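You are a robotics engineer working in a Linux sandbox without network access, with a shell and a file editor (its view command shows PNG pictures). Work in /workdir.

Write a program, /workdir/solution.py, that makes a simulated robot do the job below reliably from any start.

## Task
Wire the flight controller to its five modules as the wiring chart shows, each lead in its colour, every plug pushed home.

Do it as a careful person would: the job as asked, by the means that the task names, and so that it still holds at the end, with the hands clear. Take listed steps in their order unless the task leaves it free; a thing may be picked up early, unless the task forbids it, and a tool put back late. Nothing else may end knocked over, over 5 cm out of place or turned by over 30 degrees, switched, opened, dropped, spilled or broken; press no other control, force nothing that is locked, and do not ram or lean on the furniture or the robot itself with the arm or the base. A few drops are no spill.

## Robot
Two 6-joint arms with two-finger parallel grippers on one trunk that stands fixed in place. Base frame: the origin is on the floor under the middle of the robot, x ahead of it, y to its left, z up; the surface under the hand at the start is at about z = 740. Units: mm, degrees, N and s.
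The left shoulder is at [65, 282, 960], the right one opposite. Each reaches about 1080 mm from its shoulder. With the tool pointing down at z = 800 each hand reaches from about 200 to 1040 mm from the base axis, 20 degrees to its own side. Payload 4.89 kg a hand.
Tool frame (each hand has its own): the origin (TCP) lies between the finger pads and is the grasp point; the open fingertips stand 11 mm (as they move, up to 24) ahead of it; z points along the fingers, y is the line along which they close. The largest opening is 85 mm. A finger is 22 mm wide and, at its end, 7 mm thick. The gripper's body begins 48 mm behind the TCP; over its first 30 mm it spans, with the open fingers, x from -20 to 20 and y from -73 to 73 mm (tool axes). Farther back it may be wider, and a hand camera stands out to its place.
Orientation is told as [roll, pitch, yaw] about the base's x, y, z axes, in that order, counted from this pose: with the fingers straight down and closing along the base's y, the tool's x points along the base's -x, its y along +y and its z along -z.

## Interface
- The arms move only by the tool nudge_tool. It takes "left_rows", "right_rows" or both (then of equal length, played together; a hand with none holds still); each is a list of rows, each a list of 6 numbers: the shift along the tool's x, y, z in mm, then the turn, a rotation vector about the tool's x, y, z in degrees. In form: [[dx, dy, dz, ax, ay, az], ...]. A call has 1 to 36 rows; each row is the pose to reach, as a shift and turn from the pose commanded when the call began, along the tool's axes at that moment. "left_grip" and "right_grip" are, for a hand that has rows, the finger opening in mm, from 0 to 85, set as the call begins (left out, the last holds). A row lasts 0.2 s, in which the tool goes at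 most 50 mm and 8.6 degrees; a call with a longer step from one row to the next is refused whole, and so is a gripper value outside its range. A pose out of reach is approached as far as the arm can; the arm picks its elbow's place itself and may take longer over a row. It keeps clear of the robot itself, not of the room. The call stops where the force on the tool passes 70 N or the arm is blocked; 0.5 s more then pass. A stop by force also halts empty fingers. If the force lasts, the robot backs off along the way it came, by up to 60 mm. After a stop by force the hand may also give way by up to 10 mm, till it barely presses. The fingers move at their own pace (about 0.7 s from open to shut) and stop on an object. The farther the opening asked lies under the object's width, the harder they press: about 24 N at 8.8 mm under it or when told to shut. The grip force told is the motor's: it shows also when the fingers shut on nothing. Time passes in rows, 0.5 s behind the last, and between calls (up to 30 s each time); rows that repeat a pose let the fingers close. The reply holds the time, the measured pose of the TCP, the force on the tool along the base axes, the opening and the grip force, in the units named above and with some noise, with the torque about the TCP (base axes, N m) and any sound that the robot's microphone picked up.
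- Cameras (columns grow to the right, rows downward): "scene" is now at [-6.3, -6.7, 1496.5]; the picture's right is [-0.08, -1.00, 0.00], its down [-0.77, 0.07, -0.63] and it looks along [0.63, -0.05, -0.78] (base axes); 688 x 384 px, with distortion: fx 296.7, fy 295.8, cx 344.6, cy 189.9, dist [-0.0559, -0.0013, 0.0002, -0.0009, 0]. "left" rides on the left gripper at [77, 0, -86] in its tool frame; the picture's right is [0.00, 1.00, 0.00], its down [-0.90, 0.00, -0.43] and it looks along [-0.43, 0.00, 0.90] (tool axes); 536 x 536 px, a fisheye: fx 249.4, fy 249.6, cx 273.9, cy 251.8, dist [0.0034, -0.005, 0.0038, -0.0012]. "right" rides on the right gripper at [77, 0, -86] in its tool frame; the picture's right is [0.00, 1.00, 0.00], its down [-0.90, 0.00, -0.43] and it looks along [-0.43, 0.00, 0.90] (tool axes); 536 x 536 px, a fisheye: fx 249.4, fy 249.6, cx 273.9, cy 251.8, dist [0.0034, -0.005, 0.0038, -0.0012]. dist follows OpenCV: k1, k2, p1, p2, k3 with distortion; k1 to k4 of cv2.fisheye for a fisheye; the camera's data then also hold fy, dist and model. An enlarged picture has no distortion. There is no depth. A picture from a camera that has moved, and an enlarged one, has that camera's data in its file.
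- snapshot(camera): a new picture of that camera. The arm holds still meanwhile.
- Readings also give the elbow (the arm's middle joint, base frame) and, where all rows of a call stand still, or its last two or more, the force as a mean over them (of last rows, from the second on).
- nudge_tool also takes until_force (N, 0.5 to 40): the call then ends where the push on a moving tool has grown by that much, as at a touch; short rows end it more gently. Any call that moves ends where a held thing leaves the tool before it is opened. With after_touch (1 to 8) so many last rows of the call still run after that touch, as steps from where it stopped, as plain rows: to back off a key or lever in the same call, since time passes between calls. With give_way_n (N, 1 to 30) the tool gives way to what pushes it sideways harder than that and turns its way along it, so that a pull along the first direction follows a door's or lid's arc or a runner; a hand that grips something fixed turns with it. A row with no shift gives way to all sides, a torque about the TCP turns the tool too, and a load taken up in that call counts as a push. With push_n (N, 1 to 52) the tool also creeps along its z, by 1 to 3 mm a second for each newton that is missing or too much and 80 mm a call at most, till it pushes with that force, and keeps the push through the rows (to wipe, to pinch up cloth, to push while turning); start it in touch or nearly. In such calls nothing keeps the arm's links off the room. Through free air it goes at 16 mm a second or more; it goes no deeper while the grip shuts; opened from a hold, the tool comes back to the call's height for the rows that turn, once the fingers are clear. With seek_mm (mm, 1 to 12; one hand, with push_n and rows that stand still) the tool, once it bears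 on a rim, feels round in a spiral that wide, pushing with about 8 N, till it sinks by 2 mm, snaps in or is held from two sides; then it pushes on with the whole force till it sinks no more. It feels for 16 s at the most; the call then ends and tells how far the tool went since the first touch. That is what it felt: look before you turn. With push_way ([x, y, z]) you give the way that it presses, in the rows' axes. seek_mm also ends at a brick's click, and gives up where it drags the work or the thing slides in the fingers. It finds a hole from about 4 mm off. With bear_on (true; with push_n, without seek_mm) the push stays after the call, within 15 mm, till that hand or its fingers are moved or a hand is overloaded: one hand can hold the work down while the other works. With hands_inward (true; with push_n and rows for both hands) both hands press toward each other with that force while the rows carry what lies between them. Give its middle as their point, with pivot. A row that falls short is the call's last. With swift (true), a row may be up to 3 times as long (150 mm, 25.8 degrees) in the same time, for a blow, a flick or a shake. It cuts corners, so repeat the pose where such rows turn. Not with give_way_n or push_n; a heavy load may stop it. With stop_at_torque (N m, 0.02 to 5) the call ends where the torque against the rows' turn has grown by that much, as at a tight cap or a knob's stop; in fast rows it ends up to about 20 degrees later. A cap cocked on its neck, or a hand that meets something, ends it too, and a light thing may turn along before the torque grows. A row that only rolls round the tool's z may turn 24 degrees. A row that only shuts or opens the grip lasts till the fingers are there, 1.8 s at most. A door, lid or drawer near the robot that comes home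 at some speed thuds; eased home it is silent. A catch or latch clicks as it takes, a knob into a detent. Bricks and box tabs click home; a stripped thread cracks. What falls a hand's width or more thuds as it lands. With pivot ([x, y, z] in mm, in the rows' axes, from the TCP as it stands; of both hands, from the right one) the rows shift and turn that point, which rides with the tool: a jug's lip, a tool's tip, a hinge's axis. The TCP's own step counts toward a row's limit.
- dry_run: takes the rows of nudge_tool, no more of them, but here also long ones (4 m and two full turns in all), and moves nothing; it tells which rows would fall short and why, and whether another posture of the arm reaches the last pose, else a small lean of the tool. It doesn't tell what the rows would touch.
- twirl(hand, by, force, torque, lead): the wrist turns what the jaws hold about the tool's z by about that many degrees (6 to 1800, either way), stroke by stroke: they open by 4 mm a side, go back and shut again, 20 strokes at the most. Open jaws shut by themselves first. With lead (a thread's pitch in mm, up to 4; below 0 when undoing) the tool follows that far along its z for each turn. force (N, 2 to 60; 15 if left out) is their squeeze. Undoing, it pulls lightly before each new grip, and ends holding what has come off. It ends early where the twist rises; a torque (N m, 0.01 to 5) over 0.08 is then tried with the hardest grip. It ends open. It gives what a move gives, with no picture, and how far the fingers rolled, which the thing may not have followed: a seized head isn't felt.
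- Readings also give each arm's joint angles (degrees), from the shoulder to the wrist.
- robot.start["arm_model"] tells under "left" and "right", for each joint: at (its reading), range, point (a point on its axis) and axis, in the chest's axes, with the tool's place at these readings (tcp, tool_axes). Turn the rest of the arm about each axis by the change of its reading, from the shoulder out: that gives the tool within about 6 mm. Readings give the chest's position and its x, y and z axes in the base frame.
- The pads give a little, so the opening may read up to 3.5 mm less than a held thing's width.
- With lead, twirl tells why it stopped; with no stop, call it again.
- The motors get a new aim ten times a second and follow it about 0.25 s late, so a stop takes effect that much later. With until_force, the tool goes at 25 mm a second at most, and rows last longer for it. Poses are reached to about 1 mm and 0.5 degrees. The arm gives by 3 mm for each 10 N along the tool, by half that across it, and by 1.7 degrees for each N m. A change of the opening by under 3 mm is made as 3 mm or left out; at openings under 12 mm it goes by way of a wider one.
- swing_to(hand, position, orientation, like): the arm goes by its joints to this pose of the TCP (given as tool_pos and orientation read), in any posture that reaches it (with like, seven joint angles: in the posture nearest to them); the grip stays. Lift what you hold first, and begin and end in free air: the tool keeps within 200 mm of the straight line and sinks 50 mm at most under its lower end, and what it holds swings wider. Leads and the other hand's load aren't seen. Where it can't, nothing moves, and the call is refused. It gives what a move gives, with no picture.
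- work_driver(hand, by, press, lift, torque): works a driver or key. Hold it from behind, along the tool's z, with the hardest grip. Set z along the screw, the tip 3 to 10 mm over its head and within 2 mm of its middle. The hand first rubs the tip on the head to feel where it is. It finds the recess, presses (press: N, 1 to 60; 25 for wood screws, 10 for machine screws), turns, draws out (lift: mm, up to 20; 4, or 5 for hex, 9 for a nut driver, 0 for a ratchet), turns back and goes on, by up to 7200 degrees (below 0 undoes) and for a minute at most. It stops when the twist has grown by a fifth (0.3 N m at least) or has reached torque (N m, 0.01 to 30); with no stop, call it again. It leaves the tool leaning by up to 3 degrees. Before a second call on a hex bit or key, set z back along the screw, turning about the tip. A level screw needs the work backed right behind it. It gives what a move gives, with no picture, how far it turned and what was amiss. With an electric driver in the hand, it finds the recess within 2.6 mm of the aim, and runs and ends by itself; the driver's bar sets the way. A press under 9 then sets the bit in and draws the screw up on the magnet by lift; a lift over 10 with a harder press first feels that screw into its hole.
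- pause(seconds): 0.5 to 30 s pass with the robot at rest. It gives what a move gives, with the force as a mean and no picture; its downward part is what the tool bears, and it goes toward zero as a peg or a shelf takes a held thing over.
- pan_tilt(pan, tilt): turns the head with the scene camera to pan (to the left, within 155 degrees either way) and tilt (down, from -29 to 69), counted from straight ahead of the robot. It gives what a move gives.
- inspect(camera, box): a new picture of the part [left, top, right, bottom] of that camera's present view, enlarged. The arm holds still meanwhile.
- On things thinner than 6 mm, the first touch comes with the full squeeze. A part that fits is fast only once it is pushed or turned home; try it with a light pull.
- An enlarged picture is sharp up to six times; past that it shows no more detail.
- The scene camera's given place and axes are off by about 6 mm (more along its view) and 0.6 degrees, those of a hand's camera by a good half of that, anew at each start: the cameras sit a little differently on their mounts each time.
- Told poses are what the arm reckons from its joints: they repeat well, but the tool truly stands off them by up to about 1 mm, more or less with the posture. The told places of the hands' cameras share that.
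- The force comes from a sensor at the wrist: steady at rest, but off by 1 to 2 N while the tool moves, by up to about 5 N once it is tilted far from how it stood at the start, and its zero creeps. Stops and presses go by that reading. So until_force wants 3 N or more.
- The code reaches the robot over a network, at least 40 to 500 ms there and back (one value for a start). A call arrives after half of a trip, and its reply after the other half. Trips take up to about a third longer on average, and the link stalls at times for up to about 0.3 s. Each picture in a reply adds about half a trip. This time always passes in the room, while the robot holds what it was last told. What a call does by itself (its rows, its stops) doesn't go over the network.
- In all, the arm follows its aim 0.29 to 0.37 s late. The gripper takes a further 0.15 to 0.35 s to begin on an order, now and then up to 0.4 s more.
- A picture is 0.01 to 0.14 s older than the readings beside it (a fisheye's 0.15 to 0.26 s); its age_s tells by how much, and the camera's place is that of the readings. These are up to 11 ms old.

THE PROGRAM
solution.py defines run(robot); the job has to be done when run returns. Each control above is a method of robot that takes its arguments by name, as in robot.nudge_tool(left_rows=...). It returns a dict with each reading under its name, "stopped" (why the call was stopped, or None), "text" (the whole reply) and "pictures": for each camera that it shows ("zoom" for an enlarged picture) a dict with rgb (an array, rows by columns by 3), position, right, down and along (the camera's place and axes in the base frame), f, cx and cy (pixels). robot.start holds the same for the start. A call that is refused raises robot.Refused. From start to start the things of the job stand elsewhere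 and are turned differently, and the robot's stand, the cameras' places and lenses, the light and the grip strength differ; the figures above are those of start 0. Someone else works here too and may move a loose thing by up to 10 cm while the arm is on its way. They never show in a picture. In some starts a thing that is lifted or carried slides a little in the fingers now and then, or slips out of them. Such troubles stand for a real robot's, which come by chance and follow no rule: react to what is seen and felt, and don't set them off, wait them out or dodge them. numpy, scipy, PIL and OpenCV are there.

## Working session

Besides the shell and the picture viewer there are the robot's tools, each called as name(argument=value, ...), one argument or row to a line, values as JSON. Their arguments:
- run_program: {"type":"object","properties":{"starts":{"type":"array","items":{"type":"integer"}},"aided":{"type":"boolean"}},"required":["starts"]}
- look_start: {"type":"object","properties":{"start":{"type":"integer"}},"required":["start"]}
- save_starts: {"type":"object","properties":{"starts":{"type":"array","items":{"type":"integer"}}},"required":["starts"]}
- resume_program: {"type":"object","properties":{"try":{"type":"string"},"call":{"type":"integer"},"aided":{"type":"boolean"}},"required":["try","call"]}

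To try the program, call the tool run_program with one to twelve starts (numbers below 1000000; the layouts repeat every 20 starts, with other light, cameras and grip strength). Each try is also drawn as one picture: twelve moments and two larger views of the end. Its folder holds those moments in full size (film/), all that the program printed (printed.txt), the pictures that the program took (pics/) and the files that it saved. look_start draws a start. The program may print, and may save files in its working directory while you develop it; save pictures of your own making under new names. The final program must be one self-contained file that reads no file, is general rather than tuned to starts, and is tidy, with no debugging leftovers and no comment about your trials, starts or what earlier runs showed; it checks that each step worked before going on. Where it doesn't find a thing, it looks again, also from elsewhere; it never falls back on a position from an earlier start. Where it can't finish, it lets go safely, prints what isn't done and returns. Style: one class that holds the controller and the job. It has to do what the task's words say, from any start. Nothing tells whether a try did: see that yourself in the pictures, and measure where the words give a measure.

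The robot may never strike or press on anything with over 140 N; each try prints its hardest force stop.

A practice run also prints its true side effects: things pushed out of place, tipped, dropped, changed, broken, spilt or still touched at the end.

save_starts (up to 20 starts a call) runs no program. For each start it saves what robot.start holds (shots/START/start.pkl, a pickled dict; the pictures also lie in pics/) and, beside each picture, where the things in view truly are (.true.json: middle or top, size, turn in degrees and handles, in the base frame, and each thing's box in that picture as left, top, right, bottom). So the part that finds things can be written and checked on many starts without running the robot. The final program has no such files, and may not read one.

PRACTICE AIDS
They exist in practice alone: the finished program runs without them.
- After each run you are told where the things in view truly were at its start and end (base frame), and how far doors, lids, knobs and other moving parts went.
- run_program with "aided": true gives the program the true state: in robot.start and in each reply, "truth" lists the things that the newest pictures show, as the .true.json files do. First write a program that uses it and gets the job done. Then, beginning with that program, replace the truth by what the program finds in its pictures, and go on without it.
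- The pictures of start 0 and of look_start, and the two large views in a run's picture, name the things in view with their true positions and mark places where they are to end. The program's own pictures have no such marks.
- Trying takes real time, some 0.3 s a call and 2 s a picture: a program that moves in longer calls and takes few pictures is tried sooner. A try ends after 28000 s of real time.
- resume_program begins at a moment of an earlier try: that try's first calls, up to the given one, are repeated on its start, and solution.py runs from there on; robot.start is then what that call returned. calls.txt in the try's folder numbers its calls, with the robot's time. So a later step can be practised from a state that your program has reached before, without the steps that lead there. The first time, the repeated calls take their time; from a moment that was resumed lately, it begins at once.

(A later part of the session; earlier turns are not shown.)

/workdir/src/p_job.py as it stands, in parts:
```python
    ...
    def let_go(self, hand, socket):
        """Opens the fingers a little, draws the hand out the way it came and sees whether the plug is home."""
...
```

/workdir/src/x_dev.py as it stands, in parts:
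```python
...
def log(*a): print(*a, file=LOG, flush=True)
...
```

run_program(
  starts=[120,121,122,123,124,125,126,127,128,130,132,134],
)

```text
start 120: the program ran to its end; ended at 1243 s after 484 calls; force stops 0; side effects: none; picture: runs/019_start120/film.png
truly, at the start (base frame, mm): red lead middle [445.0, -399.0, 743.0]; red plug middle [475.0, -291.0, 746.0], turned -27.0 degrees; red plug middle [514.0, -311.0, 746.0], turned -27.0 degrees; yellow lead middle [700.0, 336.0, 743.0]; yellow plug middle [660.0, 231.0, 746.0], turned -10.0 degrees; yellow plug middle [704.0, 224.0, 746.0], turned -10.0 degrees; green lead middle [547.0, 286.0, 743.0]; green plug middle [523.0, 176.0, 746.0], turned -1.0 degrees; green plug middle [567.0, 176.0, 746.0], turned -1.0 degrees; blue lead middle [804.0, -372.0, 743.0]; blue plug middle [757.0, -270.0, 746.0], turned 14.0 degrees; blue plug middle [800.0, -260.0, 746.0], turned 14.0 degrees; white lead middle [778.0, 322.0, 743.0]; white plug middle [780.0, 210.0, 746.0], turned 12.0 degrees; white plug middle [823.0, 220.0, 746.0], turned 12.0 degrees; wiring chart middle [978.0, -46.0, 873.0], turned -95.0 degrees
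truly, at the end (base frame, mm): red lead middle [677.0, -4.0, 823.0]; red plug middle [674.0, -50.0, 787.0], turned 82.0 degrees; red plug middle [596.0, 22.0, 787.0], turned 157.0 degrees; yellow lead middle [618.0, 59.0, 878.0]; yellow plug middle [674.0, 94.0, 787.0], turned 98.0 degrees; yellow plug middle [596.0, -14.0, 787.0], turned 77.0 degrees; green lead middle [633.0, -112.0, 880.0]; green plug middle [674.0, -194.0, 787.0], turned -98.0 degrees; green plug middle [596.0, -50.0, 787.0], turned -27.0 degrees; blue lead middle [634.0, -29.0, 885.0]; blue plug middle [596.0, -86.0, 787.0], turned 106.0 degrees; blue plug middle [674.0, 22.0, 787.0], turned 87.0 degrees; white lead middle [625.0, -118.0, 884.0]; white plug middle [596.0, -122.0, 787.0], turned 157.0 degrees; white plug middle [674.0, -122.0, 787.0], turned 138.0 degrees
{'red': 'sliptaker', 'blue': 'slip2', 'white': 'unplug', 'yellow': 'slipholder', 'green': 'lay1'}
red lead in work: a plug slipped out of the fingers
blue lead in work: a plug slipped out of the fingers
white lead in work: a plug slipped out of the fingers
yellow lead in work: a plug slipped out of the fingers
All five leads are plugged in.
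1236

start 121: the program ran to its end; ended at 1211 s after 498 calls; force stops 0; side effects: none; picture: runs/019_start121/film.png
truly, at the start (base frame, mm): red lead middle [633.0, -351.0, 744.0]; red plug middle [648.0, -236.0, 746.0], turned -15.0 degrees; red plug middle [681.0, -256.0, 747.0], turned -20.0 degrees; yellow lead middle [746.0, 395.0, 743.0]; yellow plug middle [705.0, 291.0, 746.0], turned -10.0 degrees; yellow plug middle [748.0, 283.0, 746.0], turned -10.0 degrees; green lead middle [505.0, 330.0, 743.0]; green plug middle [526.0, 220.0, 746.0], turned 22.0 degrees; green plug middle [567.0, 237.0, 746.0], turned 22.0 degrees; blue lead middle [707.0, -315.0, 743.0]; blue plug middle [748.0, -211.0, 746.0], turned -32.0 degrees; blue plug middle [785.0, -235.0, 746.0], turned -34.0 degrees; white lead middle [916.0, 378.0, 743.0]; white plug middle [889.0, 270.0, 746.0], turned -3.0 degrees; white plug middle [932.0, 268.0, 746.0], turned -3.0 degrees; wiring chart middle [977.0, -49.0, 873.0], turned -103.0 degrees
truly, at the end (base frame, mm): red lead middle [654.0, 39.0, 826.0]; red plug middle [646.0, 121.0, 787.0], turned 64.0 degrees; red plug middle [723.0, 50.0, 788.0], turned 86.0 degrees; yellow lead middle [691.0, 117.0, 807.0]; yellow plug middle [646.0, 86.0, 787.0], turned 72.0 degrees; yellow plug middle [724.0, 194.0, 787.0], turned 82.0 degrees; green lead middle [697.0, -4.0, 853.0]; green plug middle [646.0, 50.0, 787.0], turned -157.0 degrees; green plug middle [724.0, -94.0, 787.0], turned 129.0 degrees; blue lead middle [711.0, 40.0, 868.0]; blue plug middle [724.0, 122.0, 787.0], turned -47.0 degrees; blue plug middle [646.0, 14.0, 787.0], turned -107.0 degrees; white lead middle [716.0, -4.0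, 871.0]; white plug middle [646.0, -22.0, 787.0], turned 114.0 degrees; white plug middle [724.0, -22.0, 787.0], turned 138.0 degrees
{'red': 'slipholder', 'blue': 'lay1', 'white': 'slip2', 'yellow': 'slide', 'green': 'sliptaker'}
red lead in work: a plug slipped out of the fingers
white lead in work: a plug slipped out of the fingers
green lead in work: a plug slipped out of the fingers
yellow lead in work: a plug sits too askew in the fingers
All five leads are plugged in.
1210

start 122: the program ran to its end; ended at 1045 s after 446 calls; force stops 0; side effects: none; picture: runs/019_start122/film.png
truly, at the start (base frame, mm): red lead middle [486.0, -284.0, 743.0]; red plug middle [404.0, -209.0, 746.0], turned 36.0 degrees; red plug middle [439.0, -183.0, 746.0], turned 36.0 degrees; yellow lead middle [601.0, 312.0, 743.0]; yellow plug middle [613.0, 201.0, 746.0], turned 18.0 degrees; yellow plug middle [655.0, 214.0, 746.0], turned 18.0 degrees; green lead middle [423.0, 278.0, 743.0]; green plug middle [419.0, 166.0, 746.0], turned 9.0 degrees; green plug middle [462.0, 173.0, 746.0], turned 9.0 degrees; blue lead middle [718.0, -385.0, 743.0]; blue plug middle [711.0, -273.0, 746.0], turned -8.0 degrees; blue plug middle [754.0, -279.0, 746.0], turned -8.0 degrees; white lead middle [757.0, 287.0, 743.0]; white plug middle [709.0, 185.0, 746.0], turned -14.0 degrees; white plug middle [752.0, 175.0, 746.0], turned -14.0 degrees; wiring chart middle [903.0, -42.0, 873.0], turned -96.0 degrees
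truly, at the end (base frame, mm): red lead middle [609.0, -55.0, 815.0]; red plug middle [546.0, 22.0, 787.0], turned 99.0 degrees; red plug middle [624.0, -50.0, 787.0], turned 88.0 degrees; yellow lead middle [567.0, 60.0, 876.0]; yellow plug middle [624.0, 94.0, 787.0], turned 99.0 degrees; yellow plug middle [546.0, -14.0, 787.0], turned 77.0 degrees; green lead middle [564.0, -131.0, 874.0]; green plug middle [546.0, -50.0, 787.0], turned 161.0 degrees; green plug middle [624.0, -194.0, 787.0], turned 127.0 degrees; blue lead middle [591.0, -51.0, 805.0]; blue plug middle [546.0, -86.0, 787.0], turned 68.0 degrees; blue plug middle [624.0, 22.0, 787.0], turned 98.0 degrees; white lead middle [590.0, -93.0, 882.0]; white plug middle [624.0, -122.0, 787.0], turned -87.0 degrees; white plug middle [546.0, -122.0, 787.0], turned -20.0 degrees
{'red': 'slide', 'blue': 'layfixed', 'white': 'lay1', 'yellow': 'slipholder', 'green': 'unplug'}
red lead in work: a plug sits too askew in the fingers
blue lead in work: injected
yellow lead in work: a plug slipped out of the fingers
green lead in work: a plug slipped out of the fingers
All five leads are plugged in.
1040

start 123: the program ran to its end; ended at 1401 s after 574 calls; force stops 0; side effects: none; picture: runs/019_start123/film.png
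truly, at the start (base frame, mm): red lead middle [657.0, -254.0, 744.0]; red plug middle [614.0, -149.0, 746.0], turned 12.0 degrees; red plug middle [658.0, -143.0, 746.0], turned 9.0 degrees; yellow lead middle [807.0, 429.0, 743.0]; yellow plug middle [766.0, 325.0, 746.0], turned -10.0 degrees; yellow plug middle [809.0, 317.0, 746.0], turned -10.0 degrees; green lead middle [684.0, 432.0, 743.0]; green plug middle [634.0, 332.0, 746.0], turned -15.0 degrees; green plug middle [677.0, 321.0, 746.0], turned -15.0 degrees; blue lead middle [711.0, -221.0, 744.0]; blue plug middle [738.0, -113.0, 746.0], turned -23.0 degrees; blue plug middle [779.0, -130.0, 746.0], turned -26.0 degrees; white lead middle [937.0, 397.0, 743.0]; white plug middle [933.0, 285.0, 746.0], turned 9.0 degrees; white plug middle [977.0, 292.0, 746.0], turned 9.0 degrees
truly, at the end (base frame, mm): red lead middle [701.0, 91.0, 821.0]; red plug middle [696.0, 171.0, 789.0], turned 68.0 degrees; red plug middle [774.0, 100.0, 787.0], turned 89.0 degrees; yellow lead middle [752.0, 214.0, 809.0]; yellow plug middle [774.0, 244.0, 787.0], turned 126.0 degrees; yellow plug middle [696.0, 136.0, 787.0], turned 78.0 degrees; green lead middle [708.0, 28.0, 849.0]; green plug middle [696.0, 100.0, 787.0], turned 117.0 degrees; green plug middle [774.0, -44.0, 787.0], turned 127.0 degrees; blue lead middle [710.0, 155.0, 845.0]; blue plug middle [774.0, 172.0, 787.0], turned 133.0 degrees; blue plug middle [696.0, 64.0, 788.0], turned -63.0 degrees; white lead middle [746.0, 64.0, 822.0]; white plug middle [696.0, 28.0, 787.0], turned 123.0 degrees; white plug middle [774.0, 28.0, 787.0], turned 127.0 degrees
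{'red': 'slipholder', 'blue': 'sliptaker', 'white': 'slide', 'yellow': 'layfixed', 'green': 'slip2'}
red lead in work: a plug slipped out of the fingers
blue lead in work: a plug slipped out of the fingers
blue lead in work: a plug slipped out of the fingers
yellow lead in work: injected
yellow lead in work: the plug did not go right home
green lead in work: a plug slipped out of the fingers
white lead in work: a plug sits too askew in the fingers
All five leads are plugged in.
1400

start 124: the program ran to its end; ended at 1595 s after 647 calls; force stops 0; side effects: none; picture: runs/019_start124/film.png
truly, at the start (base frame, mm): red lead middle [488.0, -322.0, 743.0]; red plug middle [502.0, -211.0, 746.0], turned -19.0 degrees; red plug middle [544.0, -225.0, 746.0], turned -19.0 degrees; yellow lead middle [789.0, 214.0, 743.0]; yellow plug middle [764.0, 104.0, 746.0], turned -1.0 degrees; yellow plug middle [808.0, 104.0, 746.0], turned -1.0 degrees; green lead middle [537.0, 233.0, 743.0]; green plug middle [464.0, 149.0, 746.0], turned -30.0 degrees; green plug middle [502.0, 127.0, 746.0], turned -30.0 degrees; blue lead middle [644.0, -391.0, 743.0]; blue plug middle [686.0, -288.0, 746.0], turned -33.0 degrees; blue plug middle [722.0, -312.0, 746.0], turned -33.0 degrees; white lead middle [825.0, 312.0, 744.0]; white plug middle [794.0, 204.0, 747.0], turned -7.0 degrees; white plug middle [838.0, 201.0, 746.0], turned -5.0 degrees
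truly, at the end (base frame, mm): red lead middle [668.0, 7.0, 863.0]; red plug middle [596.0, 22.0, 787.0], turned 160.0 degrees; red plug middle [674.0, -50.0, 787.0], turned 82.0 degrees; yellow lead middle [685.0, 14.0, 851.0]; yellow plug middle [596.0, -14.0, 787.0], turned 85.0 degrees; yellow plug middle [674.0, 94.0, 787.0], turned -83.0 degrees; green lead middle [624.0, -143.0, 828.0]; green plug middle [596.0, -50.0, 787.0], turned 114.0 degrees; green plug middle [673.0, -194.0, 787.0], turned 23.0 degrees; blue lead middle [665.0, -48.0, 838.0]; blue plug middle [596.0, -86.0, 787.0], turned 22.0 degrees; blue plug middle [674.0, 22.0, 787.0], turned 108.0 degrees; white lead middle [671.0, -142.0, 799.0]; white plug middle [674.0, -122.0, 787.0], turned 142.0 degrees; white plug middle [596.0, -122.0, 787.0], turned 134.0 degrees
{'red': 'lay1', 'blue': 'cord', 'white': 'slipholder', 'yellow': 'layfixed', 'green': 'slide'}
white lead in work: a plug slipped out of the fingers
yellow lead in work: injected
green lead in work: a plug sits too askew in the fingers
green lead in work: the plug did not go right home
green lead in work: the plug did not go right home
green lead in work: the plug did not go right home
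green lead in work: the fingers came down on something
green lead in work: the plug did not go right home
green lead in work: the plug did not go right home
green lead in work: the plug does not go in
green lead in work: the plug did not go right home
All five leads are plugged in.
1594

start 125: the program ran to its end; ended at 1238 s after 481 calls; force stops 0; side effects: none; picture: runs/019_start125/film.png
truly, at the start (base frame, mm): red lead middle [583.0, -304.0, 743.0]; red plug middle [597.0, -193.0, 746.0], turned -19.0 degrees; red plug middle [639.0, -207.0, 746.0], turned -19.0 degrees; yellow lead middle [764.0, 420.0, 743.0]; yellow plug middle [765.0, 308.0, 746.0], turned 12.0 degrees; yellow plug middle [808.0, 317.0, 746.0], turned 12.0 degrees; green lead middle [565.0, 353.0, 743.0]; green plug middle [570.0, 241.0, 746.0], turned 14.0 degrees; green plug middle [612.0, 252.0, 746.0], turned 14.0 degrees; blue lead middle [791.0, -283.0, 743.0]; blue plug middle [732.0, -188.0, 746.0], turned 21.0 degrees; blue plug middle [773.0, -172.0, 746.0], turned 21.0 degrees; white lead middle [965.0, 375.0, 743.0]; white plug middle [915.0, 275.0, 746.0], turned -15.0 degrees; white plug middle [957.0, 263.0, 746.0], turned -15.0 degrees
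truly, at the end (base frame, mm): red lead middle [749.0, 39.0, 819.0]; red plug middle [696.0, 122.0, 787.0], turned 99.0 degrees; red plug middle [774.0, 50.0, 787.0], turned 88.0 degrees; yellow lead middle [714.0, 161.0, 875.0]; yellow plug middle [774.0, 194.0, 787.0], turned 99.0 degrees; yellow plug middle [696.0, 86.0, 787.0], turned 77.0 degrees; green lead middle [714.0, -19.0, 825.0]; green plug middle [696.0, 50.0, 787.0], turned 98.0 degrees; green plug middle [774.0, -94.0, 787.0], turned 127.0 degrees; blue lead middle [740.0, 54.0, 884.0]; blue plug middle [774.0, 122.0, 787.0], turned -46.0 degrees; blue plug middle [696.0, 14.0, 787.0], turned -112.0 degrees; white lead middle [735.0, -62.0, 802.0]; white plug middle [696.0, -22.0, 787.0], turned 123.0 degrees; white plug middle [774.0, -22.0, 787.0], turned -142.0 degrees
{'red': 'slide', 'blue': 'lay1', 'white': 'unplug', 'yellow': 'slipholder', 'green': 'layfixed'}
red lead in work: a plug sits too askew in the fingers
white lead in work: a plug slipped out of the fingers
white lead in work: a plug sits too askew in the fingers
yellow lead in work: a plug slipped out of the fingers
green lead in work: injected
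green lead in work: the plug has turned in the fingers
All five leads are plugged in.
1238

start 126: the program ran to its end; ended at 1169 s after 439 calls; force stops 0; side effects: none; picture: runs/019_start126/film.png
truly, at the start (base frame, mm): red lead middle [523.0, -333.0, 743.0]; red plug middle [499.0, -224.0, 746.0], turned 1.0 degrees; red plug middle [543.0, -223.0, 746.0], turned 1.0 degrees; yellow lead middle [674.0, 344.0, 743.0]; yellow plug middle [660.0, 233.0, 746.0], turned 4.0 degrees; yellow plug middle [704.0, 237.0, 746.0], turned 4.0 degrees; green lead middle [450.0, 227.0, 743.0]; green plug middle [491.0, 123.0, 746.0], turned 33.0 degrees; green plug middle [528.0, 147.0, 746.0], turned 33.0 degrees; blue lead middle [795.0, -376.0, 743.0]; blue plug middle [733.0, -282.0, 746.0], turned 22.0 degrees; blue plug middle [773.0, -266.0, 746.0], turned 22.0 degrees; white lead middle [809.0, 331.0, 743.0]; white plug middle [787.0, 221.0, 746.0], turned 0.0 degrees; white plug middle [831.0, 221.0, 746.0], turned 0.0 degrees; wiring chart middle [934.0, -52.0, 873.0], turned -81.0 degrees
truly, at the end (base frame, mm): red lead middle [663.0, 57.0, 869.0]; red plug middle [596.0, 72.0, 787.0], turned 160.0 degrees; red plug middle [674.0, 0.0, 787.0], turned 83.0 degrees; yellow lead middle [649.0, 124.0, 812.0]; yellow plug middle [596.0, 36.0, 787.0], turned -62.0 degrees; yellow plug middle [674.0, 144.0, 788.0], turned 8.0 degrees; green lead middle [614.0, -80.0, 874.0]; green plug middle [596.0, 0.0, 787.0], turned 158.0 degrees; green plug middle [674.0, -144.0, 787.0], turned 128.0 degrees; blue lead middle [654.0, 7.0, 836.0]; blue plug middle [596.0, -36.0, 787.0], turned 22.0 degrees; blue plug middle [674.0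, 72.0, 787.0], turned 85.0 degrees; white lead middle [633.0, -20.0, 845.0]; white plug middle [596.0, -72.0, 787.0], turned -177.0 degrees; white plug middle [674.0, -72.0, 787.0], turned 128.0 degrees
{'red': 'lay1', 'blue': 'sliptaker', 'white': 'layfixed', 'yellow': 'unplug', 'green': 'slipholder'}
blue lead in work: a plug slipped out of the fingers
white lead in work: injected
yellow lead in work: a plug slipped out of the fingers
green lead in work: a plug slipped out of the fingers
All five leads are plugged in.
1159

start 127: the program ran to its end; ended at 958 s after 423 calls; force stops 0; side effects: none; picture: runs/019_start127/film.png
truly, at the start (base frame, mm): red lead middle [536.0, -363.0, 743.0]; red plug middle [549.0, -252.0, 746.0], turned -18.0 degrees; red plug middle [591.0, -266.0, 746.0], turned -18.0 degrees; yellow lead middle [806.0, 263.0, 743.0]; yellow plug middle [766.0, 158.0, 746.0], turned -9.0 degrees; yellow plug middle [810.0, 151.0, 746.0], turned -9.0 degrees; green lead middle [711.0, 276.0, 743.0]; green plug middle [639.0, 191.0, 746.0], turned -29.0 degrees; green plug middle [677.0, 170.0, 746.0], turned -29.0 degrees; blue lead middle [736.0, -428.0, 743.0]; blue plug middle [696.0, -324.0, 746.0], turned 10.0 degrees; blue plug middle [739.0, -317.0, 746.0], turned 10.0 degrees; white lead middle [883.0, 250.0, 743.0]; white plug middle [865.0, 140.0, 746.0], turned 2.0 degrees; white plug middle [909.0, 141.0, 746.0], turned 2.0 degrees
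truly, at the end (base frame, mm): red lead middle [737.0, -113.0, 841.0]; red plug middle [696.0, -28.0, 787.0], turned 100.0 degrees; red plug middle [774.0, -100.0, 787.0], turned 87.0 degrees; yellow lead middle [785.0, -28.0, 854.0]; yellow plug middle [696.0, -64.0, 787.0], turned 86.0 degrees; yellow plug middle [774.0, 44.0, 787.0], turned -82.0 degrees; green lead middle [741.0, -151.0, 855.0]; green plug middle [696.0, -100.0, 787.0], turned -157.0 degrees; green plug middle [774.0, -244.0, 787.0], turned 127.0 degrees; blue lead middle [760.0, -88.0, 877.0]; blue plug middle [774.0, -28.0, 787.0], turned 89.0 degrees; blue plug middle [696.0, -136.0, 787.0], turned 23.0 degrees; white lead middle [701.0, -157.0, 808.0]; white plug middle [696.0, -172.0, 787.0], turned 113.0 degrees; white plug middle [774.0, -172.0, 787.0], turned 128.0 degrees
{'red': 'slide', 'blue': 'lay1', 'white': 'layfixed', 'yellow': 'slip2', 'green': 'sliptaker'}
red lead in work: a plug sits too askew in the fingers
white lead in work: injected
yellow lead in work: a plug slipped out of the fingers
green lead in work: a plug slipped out of the fingers
All five leads are plugged in.
958

start 128: the program ran to its end; ended at 147 s after 69 calls; force stops 0; side effects: none; picture: runs/019_start128/film.png
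truly, at the start (base frame, mm): red lead middle [577.0, -205.0, 743.0]; red plug middle [542.0, -99.0, 746.0], turned 7.0 degrees; red plug middle [586.0, -94.0, 746.0], turned 7.0 degrees; yellow lead middle [765.0, 445.0, 744.0]; yellow plug middle [711.0, 346.0, 747.0], turned -24.0 degrees; yellow plug middle [754.0, 334.0, 747.0], turned -18.0 degrees; green lead middle [518.0, 458.0, 743.0]; green plug middle [529.0, 347.0, 746.0], turned 17.0 degrees; green plug middle [571.0, 360.0, 746.0], turned 17.0 degrees; blue lead middle [697.0, -250.0, 743.0]; blue plug middle [710.0, -139.0, 746.0], turned -18.0 degrees; blue plug middle [752.0, -152.0, 746.0], turned -18.0 degrees; white lead middle [772.0, 403.0, 744.0]; white plug middle [818.0, 302.0, 746.0], turned 36.0 degrees; white plug middle [854.0, 325.0, 746.0], turned 38.0 degrees; wiring chart middle [942.0, -5.0, 873.0], turned -94.0 degrees
truly, at the end (base frame, mm): red lead middle [403.0, 105.0, 743.0]; red plug middle [532.0, 141.0, 748.0], turned -107.0 degrees; red plug middle [457.0, -20.0, 746.0], turned -144.0 degrees; yellow lead middle [765.0, 445.0, 744.0]; yellow plug middle [711.0, 346.0, 747.0], turned -24.0 degrees; yellow plug middle [754.0, 334.0, 747.0], turned -18.0 degrees; green lead middle [518.0, 458.0, 743.0]; green plug middle [529.0, 347.0, 746.0], turned 17.0 degrees; green plug middle [571.0, 360.0, 746.0], turned 17.0 degrees; blue lead middle [697.0, -250.0, 743.0]; blue plug middle [710.0, -139.0, 746.0], turned -18.0 degrees; blue plug middle [752.0, -152.0, 746.0], turned -18.0 degrees; white lead middle [772.0, 403.0, 744.0]; white plug middle [818.0, 302.0, 746.0], turned 36.0 degrees; white plug middle [854.0, 325.0, 746.0], turned 38.0 degrees
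{'red': 'slide', 'blue': 'layfixed', 'white': 'sliptaker', 'yellow': 'slipholder', 'green': 'unplug'}
red lead in work: a move fell short
red lead in work: a move fell short
red lead in work: a move fell short
red lead in work: a move fell short
red lead in work: a move fell short
red lead in work: a move fell short
red lead in work: a move fell short
red lead in work: a move fell short
red lead in work: a move fell short
red lead in work: a move fell short
red lead in work: a move fell short
red lead in work: a move fell short
red lead in work: a move fell short
red lead in work: a move fell short
red lead in work: a move fell short
red lead in work: a move fell short
red lead in work: a move fell short
red lead in work: a move fell short
Not wired: red, yellow, green, blue, white
146

start 130: the program ran to its end; ended at 1240 s after 519 calls; force stops 0; side effects: none; picture: runs/019_start130/film.png
truly, at the start (base frame, mm): red lead middle [501.0, -348.0, 743.0]; red plug middle [511.0, -237.0, 746.0], turned -17.0 degrees; red plug middle [554.0, -249.0, 746.0], turned -17.0 degrees; yellow lead middle [707.0, 387.0, 744.0]; yellow plug middle [667.0, 279.0, 746.0], turned -7.0 degrees; yellow plug middle [712.0, 279.0, 746.0], turned -11.0 degrees; green lead middle [532.0, 345.0, 743.0]; green plug middle [518.0, 234.0, 746.0], turned 4.0 degrees; green plug middle [562.0, 237.0, 746.0], turned 4.0 degrees; blue lead middle [707.0, -367.0, 743.0]; blue plug middle [677.0, -259.0, 746.0], turned 4.0 degrees; blue plug middle [721.0, -256.0, 746.0], turned 4.0 degrees; white lead middle [779.0, 379.0, 744.0]; white plug middle [776.0, 270.0, 746.0], turned 3.0 degrees; white plug middle [819.0, 272.0, 746.0], turned 11.0 degrees
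truly, at the end (base frame, mm): red lead middle [607.0, -9.0, 830.0]; red plug middle [596.0, 72.0, 787.0], turned 67.0 degrees; red plug middle [673.0, 0.0, 788.0], turned 87.0 degrees; yellow lead middle [599.0, 102.0, 867.0]; yellow plug middle [674.0, 144.0, 787.0], turned -106.0 degrees; yellow plug middle [596.0, 36.0, 787.0], turned -125.0 degrees; green lead middle [638.0, -62.0, 883.0]; green plug middle [674.0, -144.0, 787.0], turned -98.0 degrees; green plug middle [596.0, 0.0, 787.0], turned -30.0 degrees; blue lead middle [630.0, 21.0, 876.0]; blue plug middle [596.0, -36.0, 787.0], turned 107.0 degrees; blue plug middle [674.0, 72.0, 787.0], turned 87.0 degrees; white lead middle [648.0, -39.0, 876.0]; white plug middle [596.0, -72.0, 787.0], turned -157.0 degrees; white plug middle [674.0, -72.0, 787.0], turned 120.0 degrees
{'red': 'slipholder', 'blue': 'slip2', 'white': 'cord', 'yellow': 'unplug', 'green': 'lay1'}
red lead in work: a plug slipped out of the fingers
blue lead in work: a plug slipped out of the fingers
yellow lead in work: a plug sits too askew in the fingers
yellow lead in work: a plug slipped out of the fingers
All five leads are plugged in.
1240

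start 132: the program ran to its end; ended at 1241 s after 488 calls; force stops 0; side effects: none; picture: runs/019_start132/film.png
truly, at the start (base frame, mm): red lead middle [671.0, -424.0, 743.0]; red plug middle [701.0, -316.0, 746.0], turned -27.0 degrees; red plug middle [741.0, -336.0, 746.0], turned -27.0 degrees; yellow lead middle [825.0, 365.0, 745.0]; yellow plug middle [816.0, 256.0, 747.0], turned -180.0 degrees; yellow plug middle [845.0, 261.0, 746.0], turned -165.0 degrees; green lead middle [764.0, 329.0, 743.0]; green plug middle [704.0, 235.0, 746.0], turned -21.0 degrees; green plug middle [745.0, 219.0, 746.0], turned -21.0 degrees; blue lead middle [827.0, -452.0, 743.0]; blue plug middle [817.0, -341.0, 746.0], turned -6.0 degrees; blue plug middle [861.0, -346.0, 746.0], turned -6.0 degrees; white lead middle [923.0, 330.0, 743.0]; white plug middle [926.0, 219.0, 746.0], turned 8.0 degrees; white plug middle [966.0, 227.0, 746.0], turned 12.0 degrees
truly, at the end (base frame, mm): red lead middle [820.0, -8.0, 819.0]; red plug middle [824.0, -50.0, 787.0], turned 83.0 degrees; red plug middle [746.0, 22.0, 787.0], turned 156.0 degrees; yellow lead middle [764.0, 48.0, 879.0]; yellow plug middle [824.0, 94.0, 787.0], turned -123.0 degrees; yellow plug middle [746.0, -14.0, 787.0], turned -107.0 degrees; green lead middle [764.0, -115.0, 833.0]; green plug middle [746.0, -50.0, 787.0], turned 108.0 degrees; green plug middle [824.0, -194.0, 787.0], turned 128.0 degrees; blue lead middle [820.0, -51.0, 867.0]; blue plug middle [746.0, -86.0, 787.0], turned 97.0 degrees; blue plug middle [824.0, 22.0, 787.0], turned 88.0 degrees; white lead middle [785.0, -104.0, 883.0]; white plug middle [746.0, -122.0, 787.0], turned 135.0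 degrees; white plug middle [824.0, -122.0, 787.0], turned 138.0 degrees
{'red': 'sliptaker', 'blue': 'slide', 'white': 'unplug', 'yellow': 'slipholder', 'green': 'layfixed'}
red lead in work: a plug slipped out of the fingers
blue lead in work: a plug sits too askew in the fingers
white lead in work: a plug slipped out of the fingers
green lead in work: injected
yellow lead in work: a plug sits too askew in the fingers
yellow lead in work: a plug slipped out of the fingers
All five leads are plugged in.
1240

start 134: the program ran to its end; ended at 1024 s after 451 calls; force stops 0; side effects: none; picture: runs/019_start134/film.png
truly, at the start (base frame, mm): red lead middle [640.0, -283.0, 743.0]; red plug middle [590.0, -183.0, 746.0], turned 15.0 degrees; red plug middle [632.0, -171.0, 746.0], turned 15.0 degrees; yellow lead middle [792.0, 458.0, 745.0]; yellow plug middle [765.0, 355.0, 747.0], turned -10.0 degrees; yellow plug middle [794.0, 343.0, 747.0], turned -9.0 degrees; green lead middle [711.0, 403.0, 743.0]; green plug middle [641.0, 315.0, 746.0], turned -28.0 degrees; green plug middle [681.0, 297.0, 746.0], turned -26.0 degrees; blue lead middle [810.0, -288.0, 743.0]; blue plug middle [788.0, -178.0, 746.0], turned 0.0 degrees; blue plug middle [832.0, -178.0, 746.0], turned 0.0 degrees; white lead middle [824.0, 382.0, 743.0]; white plug middle [861.0, 276.0, 746.0], turned 30.0 degrees; white plug middle [898.0, 299.0, 746.0], turned 30.0 degrees
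truly, at the end (base frame, mm): red lead middle [778.0, 92.0, 819.0]; red plug middle [774.0, 50.0, 787.0], turned 83.0 degrees; red plug middle [696.0, 122.0, 787.0], turned 157.0 degrees; yellow lead middle [780.0, 134.0, 823.0]; yellow plug middle [696.0, 86.0, 787.0], turned 86.0 degrees; yellow plug middle [774.0, 194.0, 787.0], turned -81.0 degrees; green lead middle [719.0, -28.0, 877.0]; green plug middle [696.0, 50.0, 787.0], turned 158.0 degrees; green plug middle [774.0, -94.0, 787.0], turned 128.0 degrees; blue lead middle [743.0, 67.0, 880.0]; blue plug middle [696.0, 14.0, 787.0], turned 84.0 degrees; blue plug middle [774.0, 122.0, 787.0], turned 88.0 degrees; white lead middle [737.0, 19.0, 869.0]; white plug middle [696.0, -22.0, 787.0], turned -157.0 degrees; white plug middle [774.0, -22.0, 787.0], turned 129.0 degrees
{'red': 'sliptaker', 'blue': 'slip2', 'white': 'slide', 'yellow': 'layfixed', 'green': 'slipholder'}
red lead in work: a plug slipped out of the fingers
blue lead in work: a plug slipped out of the fingers
white lead in work: a plug slipped out of the fingers
yellow lead in work: the fingers came down on something
yellow lead in work: injected
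green lead in work: a plug slipped out of the fingers
All five leads are plugged in.
1023
```

```bash
cd /workdir; sed -n '20,50p' runs/019_start128/log.txt | cut -c1-260
```

```text
  80.0 pick_up<pick_up r 12 [ 543.1 -106.7  766.3] [  0.2   9.9 -83.3] F [-0.6  0.6  0.5] gap 20.4 
  82.0 close_on<pick_up r 3 [ 543.1 -106.6  766.3] [  0.2   9.9 -83.3] F [-0.8  0.6  0.4] gap 12.8 
  84.3 pick_up<pick_up r 6 [ 543.4 -106.9  825.9] [  0.2   9.9 -83.3] F [-0.1  0.1  0.2] gap 12.8 
   look held right red ('col 1.00 out 0.23', 'off', array([ 0.3,  0.2, -0.9]), 'turn 1.2')
STEP 28 red ['right'] []
  89.2 carry_to_front<take_free_end r 14 [ 605.7  -11.7 1111.6] [   0.1   10.7 -109.9] F [-0.3 -0.1 -0.2] gap 12.8 
  97.4 carry_to_front<take_free_end r 36 [ 605.6  -12.2 1336.9] [   0.1   10.7 -109.9] F [-0.7  0.1 -0.2] gap 12.8 
 100.1 carry_to_front<take_free_end r 12 [ 530.1  116.8 1335. ] [   0.2   11.2 -110. ] F [-0.2 -0.5  0.5] gap 12.8 ['right hand out of reach, approached as far as the arm can: r']
!!! RuntimeError('a move fell short')
STEP 32 red ['right'] []
 102.2 carry_to_front<take_free_end r 17 [ 529.4  115.8 1337.8] [   0.2   11.3 -110. ] F [-1.   0.   0.5] gap 12.8 ['right hand out of reach, approached as far as the arm can: r']
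!!! RuntimeError('a move fell short')
STEP 34 red ['right'] []
 104.3 carry_to_front<take_free_end r 17 [ 529.   115.5 1340.4] [   0.3   11.6 -110. ] F [-0.2 -0.4 -0.1] gap 12.8 ['right hand out of reach, approached as far as the arm can: r']
!!! RuntimeError('a move fell short')
STEP 36 red ['right'] []
 106.4 carry_to_front<lay_down r 17 [ 527.9  114.6 1343. ] [   0.4   11.8 -110. ] F [-0.1 -0.8  0.2] gap 12.8 ['right hand out of reach, approached as far as the arm can: r']
!!! RuntimeError('a move fell short')
STEP 38 red ['right'] []
 108.5 carry_to_front<lay_down r 17 [ 526.8  114.4 1344.7] [   0.5   12.  -110. ] F [ 0.  -0.7  0.1] gap 12.8 ['right hand out of reach, approached as far as the arm can: r']
!!! RuntimeError('a move fell short')
STEP 40 red ['right'] []
 110.6 carry_to_front<lay_down r 17 [ 527.1  113.3 1346.4] [   0.5   12.1 -110. ] F [-0.3  0.1 -0.5] gap 12.8 ['right hand out of reach, approached as far as the arm can: r']
!!! RuntimeError('a move fell short')
STEP 42 red ['right'] []
 112.8 carry_to_front<lay_down r 17 [ 525.8  113.2 1349. ] [   0.6   12.4 -110. ] F [ 0.3 -0.3 -0.4] gap 12.8 ['right hand out of reach, approached as far as the arm can: r']
!!! RuntimeError('a move fell short')
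STEP 44 red ['right'] []
 114.9 carry_to_front<lay_down r 17 [ 525.2  112.1 1350.7] [   0.7   12.5 -110. ] F [ 0.2 -0.6  0.4] gap 12.8 ['right hand out of reach, approached as far as the arm can: r']
!!! RuntimeError('a move fell short')
STEP 46 red ['right'] []
```

```bash
cd /workdir && grep -n -E "look seated|!!!|FAULT|pop" runs/019_start123/log.txt | cut -c1-200; cat sock.py
```

```text
44:FAULT slipholder
47:!!! RuntimeError('a plug slipped out of the fingers')
85:   look seated right red ('col 1.00 out 0.22', 'off', array([-0. ,  0.1, -0.4]), 'turn 0.3')
101:   look seated left red ('col 1.00 out 0.25', 'off', array([-0.3, -0. , -0.3]), 'turn 0.2')
114:!!! RuntimeError('a plug slipped out of the fingers')
153:FAULT sliptaker
156:!!! RuntimeError('a plug slipped out of the fingers')
197:   look seated left blue ('col 1.00 out 0.24', 'off', array([-0.2,  0.2, -0. ]), 'turn 0.3')
214:   look seated right blue ('col 0.93 out 0.14', 'off', array([-0. , -0.1, -1.1]), 'turn 0.7')
261:   look seated right yellow ('col 1.00 out 0.21', 'off', array([ 0. , -0.1, -0.5]), 'turn 0.3')
265:FAULT layfixed
266:!!! RuntimeError('injected')
305:   look seated left yellow ('col 0.91 out 0.25', 'off', array([-0.2, -0.3,  2.6]), 'turn 2.9')
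308: 695.9 pull_out<let_go l 11 [767.3 256.9 838.1] [  0.2 -31.3 -60.1] F [-0.6  1.1 -2.6] gap 13.2 ['heard: pop']
310:!!! RuntimeError('the plug did not go right home')
324:   look seated left yellow ('col 0.82 out 0.22', 'off', array([-0.1,  0.1,  0.1]), 'turn 0.9')
370:   look seated right green ('col 1.00 out 0.21', 'off', array([ 0.4,  0. , -0.6]), 'turn 0.8')
374:FAULT slip2
377:!!! RuntimeError('a plug slipped out of the fingers')
399: 879.7 pull_out<unplug r 11 [769.  -52.2 837.3] [  0.3 -34.6  60.2] F [-1.7  1.   2.3] gap 12.9 ['heard: pop']
436:   look seated left green ('col 1.00 out 0.24', 'off', array([ 0. ,  0.1, -0.1]), 'turn 0.4')
453:   look seated right green ('col 1.00 out 0.21', 'off', array([ 0.4, -0.1, -0.7]), 'turn 0.4')
484:FAULT slide
514:!!! RuntimeError('a plug sits too askew in the fingers')
557:   look seated left white ('col 0.70 out 0.27', 'off', array([-0.3,  0.1, -0.6]), 'turn 0.2')
574:   look seated right white ('col 0.52 out 0.24', 'off', array([ 0.1,  0.2, -0.7]), 'turn 0.5')
578:   look seated scene red ('col 1.00 out 0.21', 'off', array([0.2, 0.1, 1.5]), 'turn 1.0')
579:   look seated scene red ('col 0.55 out 0.15', 'off', array([-0.3,  0.6,  3.6]), 'turn 0.9')
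580:   look seated scene blue ('col 0.88 out 0.25', 'off', array([ 0.3,  0.2, -0.1]), 'turn 1.0')
581:   look seated scene blue ('col 0.67 out 0.17', 'off', array([ 0.7,  0. , -0.5]), 'turn 2.5')
582:   look seated scene yellow ('col 1.00 out 0.26', 'off', array([ 0.4,  0.3, -0.2]), 'turn 1.2')
583:   look seated scene yellow ('col 0.94 out 0.25', 'off', array([ 0.2,  0.6, -0.3]), 'turn 1.2')
584:   look seated scene green ('col 1.00 out 0.22', 'off', array([ 0.6,  0.2, -0.3]), 'turn 1.4')
585:   look seated scene green ('col 1.00 out 0.26', 'off', array([ 0.8,  0.3, -0.2]), 'turn 1.8')
586:   look seated scene white ('col 0.64 out 0.25', 'off', array([ 0.4,  0.2, -0.4]), 'turn 1.1')
587:   look seated scene white ('col 0.88 out 0.21', 'off', array([ 0.5,  0.4, -0.4]), 'turn 1.7')
589:   look seated right red ('col 0.81 out 0.18', 'off', array([-0.2,  0.5,  4.5]), 'turn 0.7')
595:1329.4 pull_out<unplug l 11 [768.3 108.1 837.4] [ -0.4 -35.3 -59.9] F [-0.5  1.7 -2.3] gap 13.5 ['heard: pop']
609:   look seated left red ('col 1.00 out 0.25', 'off', array([-0. , -0.2, -0.4]), 'turn 0.4')
613:   look seated scene red ('col 0.80 out 0.15', 'off', array([-0.4, -0. ,  1.9]), 'turn 1.2')
614:   look seated scene blue ('col 1.00 out 0.27', 'off', array([0.5, 0.3, 0.1]), 'turn 1.5')
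615:   look seated scene blue ('col 1.00 out 0.19', 'off', array([-0.1,  0.3,  0.2]), 'turn 0.8')
616:   look seated scene yellow ('col 1.00 out 0.25', 'off', array([ 0.4,  0.3, -0.3]), 'turn 1.2')
617:   look seated scene yellow ('col 0.93 out 0.24', 'off', array([ 0.3,  0.5, -0.3]), 'turn 1.2')
618:   look seated scene green ('col 1.00 out 0.23', 'off', array([ 0.5,  0.5, -0.3]), 'turn 1.4')
619:   look seated scene green ('col 1.00 out 0.27', 'off', array([ 0.8,  0.2, -0.2]), 'turn 1.8')
620:   look seated scene white ('col 0.40 out 0.26', 'off', array([ 0.5,  0.5, -0.4]), 'turn 1.5')
621:   look seated scene white ('col 0.88 out 0.26', 'off', array([ 0.3, -0.1, -0.5]), 'turn 0.7')
622:   look seated scene red None
624:   look seated right white ('col 0.36 out 0.15', 'off', array([-0. ,  0.3, -0.3]), 'turn 0.6')
626:   look seated right white ('col 0.82 out 0.23', 'off', array([-0. , -0.2, -0. ]), 'turn 0.4')
629:   look seated right red None
631:   look seated right red None
exec(open('dev.py').read())
# python3 sock.py run:socket,... [scale] -> hover + seated pictures at a socket
ims=[];L=[]
for a in sys.argv[1].split(','):
    d,k=a.split(':')
    for r in recs(d,['held','seated']):
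        dist=np.linalg.norm((r['guess'].tip-r['origin']-SOCKETS)[:,:2],axis=1)
        if dist.min()<20 and dist.argmin()==int(k) and r['guess'].tip[2]<820:
            v=V(r); im=v.rgb.copy()
            if r['camera']=='scene':
                c=project(v,r['guess'].tip+[0,0,23]).astype(int); im=im[max(c[1]-70,0):c[1]+70,max(c[0]-70,0):c[0]+70]
            ims.append(cv2.resize(im,(400,400),interpolation=cv2.INTER_AREA)); L.append(r['id']+r['kind'])
sheet(ims,cols=int(sys.argv[3]) if len(sys.argv)>3 else 3,labels=L,scale=float(sys.argv[2]) if len(sys.argv)>2 else 1)
```

```bash
cd /workdir && cat > forces.py <<'E'
import re,sys,glob,numpy as np
# python3 forces.py pattern limit -> rows with high force outside pushing
for f in sorted(glob.glob('runs/'+sys.argv[1]+'/log.txt')):
    for n,l in enumerate(open(f)):
        m=re.search(r'F \[([^\]]*)\]',l)
        if m and 'push_home' not in l:
            F=np.array(m.group(1).split(),float)
            if np.linalg.norm(F)>float(sys.argv[2]) or 'stopped' in l or 'heard' in l: print(f[5:-8],n+1,l.strip()[:170])
E
python3 forces.py 019_start123 5.5; python3 sock.py 019_start123:0,019_start123:7 0.75 5
```

```text
019_start123 45 120.2 plug_in<plug_in_next r 8 [ 642.   105.1 1142.2] [   0.1   51.6 -109.9] F [-1.3  1.6  3.2] gap 29.7 ['heard: thud']
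019_start123 113 282.6 pick_up<pick_up r 6 [ 756.9 -137.7  823.1] [ -0.1  54.8 179.8] F [-1.7  1.7  0.4] gap 0.0 ['stopped in row 6 (right hand): the held thing left the tool;']
019_start123 215 506.3 let_go<plug_in r 22 [634.2  63.4 892.3] [  0.3 -37.4  -0.4] F [ 2.   2.1 -0.1] gap 21.3 ['stopped in row 13 (right hand): the force on the tool change']
019_start123 308 695.9 pull_out<let_go l 11 [767.3 256.9 838.1] [  0.2 -31.3 -60.1] F [-0.6  1.1 -2.6] gap 13.2 ['heard: pop']
019_start123 375 821.6 step<step l 8 [ 761.1   24.  1068.9] [  0.1  55.6 109.9] F [-1.1  0.8 -2. ] gap 29.7 ['heard: thud']
019_start123 399 879.7 pull_out<unplug r 11 [769.  -52.2 837.3] [  0.3 -34.6  60.2] F [-1.7  1.   2.3] gap 12.9 ['heard: pop']
019_start123 595 1329.4 pull_out<unplug l 11 [768.3 108.1 837.4] [ -0.4 -35.3 -59.9] F [-0.5  1.7 -2.3] gap 13.5 ['heard: pop']
```

View /workdir/v/a.png

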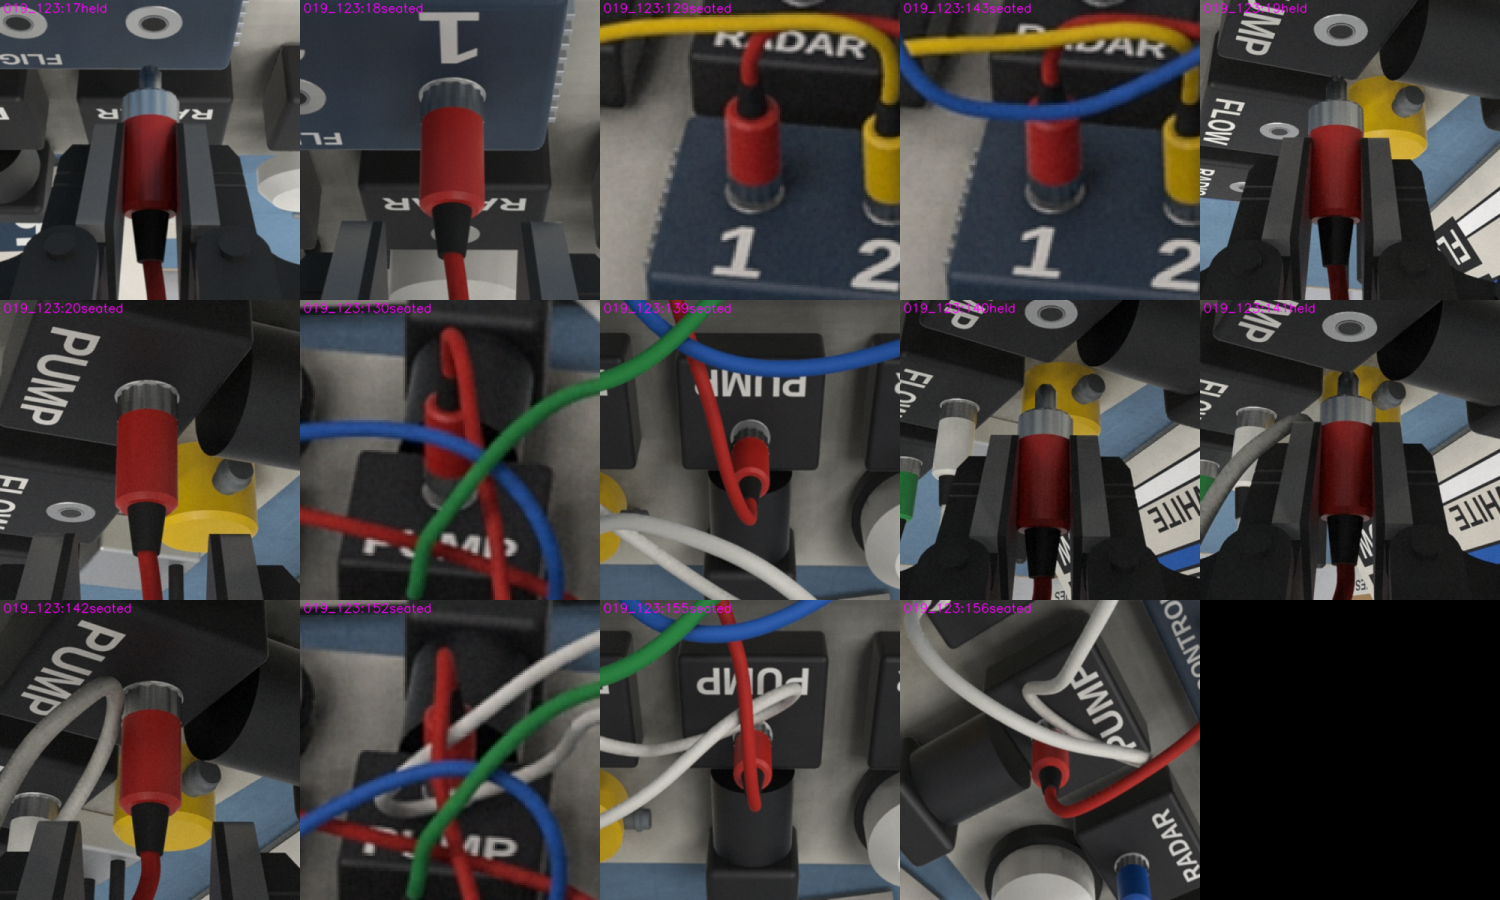

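```bash
cd /workdir && sed -n '199,222p' runs/019_start123/log.txt | cut -c1-200; grep -c "let_go.*stopped" runs/01[6-9]*/log.txt | grep -v ":0"; python3 sock.py 019_start123:3 1.0 4
```

```text
STEP 182 blue ['right'] [0, 6, 7]
 473.6 park<step l 23 [ 450.3  449.4 1058.2] [-0.1 -0.1  0. ] F [ 0.4 -0.5 -0.6] gap 21.6 
 478.4 bring<bring r 20 [ 665.5   72.  1004.4] [ -0.1 -15.2 -25.4] F [-0.2 -0.2  0.3] gap 12.9 
 483.2 bring<bring r 20 [638.3  63.2 965.7] [  0.  -35.8  -0.1] F [-1.8  0.8  0.6] gap 12.9 
 486.8 bring<bring r 14 [677.5  63.4 829.7] [  0.  -35.8  -0.1] F [-2.3  1.1  0.6] gap 12.9 
   look held right blue ('col 0.96 out 0.20', 'off', array([ 0.3, -0.5, -0.7]), 'turn 1.3')
 489.0 plug_in<plug_in_next r 4 [676.6  63.6 819.7] [  0.3 -37.2  -0.2] F [-2.2  1.1  0.9] gap 12.9 
 490.6 push_home<plug_in r 4 [676.9  63.8 813.3] [  0.3 -37.5  -0.3] F [-2.3  0.7  6.5] gap 12.9 
 491.9 push_home<plug_in r 2 [676.6  63.6 811.8] [  0.3 -37.6  -0.3] F [-2.7  0.6  8.7] gap 12.9 
 493.1 push_home<plug_in r 2 [676.6  63.7 810.8] [  0.3 -37.8  -0.3] F [-3.4 -0.2 12.7] gap 12.9 
 494.3 push_home<plug_in r 2 [676.7  63.7 810. ] [  0.3 -38.   -0.4] F [-3.9 -0.7 16.4] gap 12.9 
 495.5 push_home<plug_in r 2 [677.1  64.  805.9] [  0.4 -38.   -0.4] F [-2.3  0.1 14.6] gap 12.9 ['heard: snap']
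 496.9 push_home<plug_in r 3 [677.2  64.  805.9] [  0.4 -37.8  -0.3] F [0.2 1.  8.6] gap 12.9 
 499.1 let_go<plug_in r 3 [677.2  64.  806. ] [  0.3 -37.8  -0.3] F [-1.8  1.3  1.1] gap 21.6 
 502.3 let_go<plug_in r 12 [646.3  62.9 841.3] [  0.2 -37.4  -0.2] F [1.3 1.9 0.8] gap 21.6 
   look seated right blue ('col 0.93 out 0.14', 'off', array([-0. , -0.1, -1.1]), 'turn 0.7')
 506.3 let_go<plug_in r 22 [634.2  63.4 892.3] [  0.3 -37.4  -0.4] F [ 2.   2.1 -0.1] gap 21.3 ['stopped in row 13 (right hand): the force on the tool change']
STEP 198 blue [] [0, 3, 6, 7]
 511.9 park<step r 24 [ 452.1 -450.2 1063. ] [-0.3  0.2  0.4] F [-0.5 -0.5  0.1] gap 21.6 
   survey scene (45, 260) [('white', array([244., 165.]), 102, '', 0.0), ('white', array([289., 172.]), 104, '', 0.0), ('yellow', array([ 67., 204.]), 80, '', 0.0), ('yellow', array([110., 196.]), 80,
   survey scene (45, -260) []
 523.4 pick_up<pick_up l 28 [770.5 343.1 834.7] [-0.4 54.9 79. ] F [-2.4  0.9 -1.3] gap 33.6 
   look lying left yellow ('col 1.00 out 0.21', 'off', array([-1.1, -0.9, -0.7]), 'turn 0.4')
 525.9 descend<pick_up l 5 [769.5 342.7 781.6] [-0.4 54.9 79.5] F [-1.8  0.6 -1.4] gap 19.5 
runs/019_start123/log.txt:1
```

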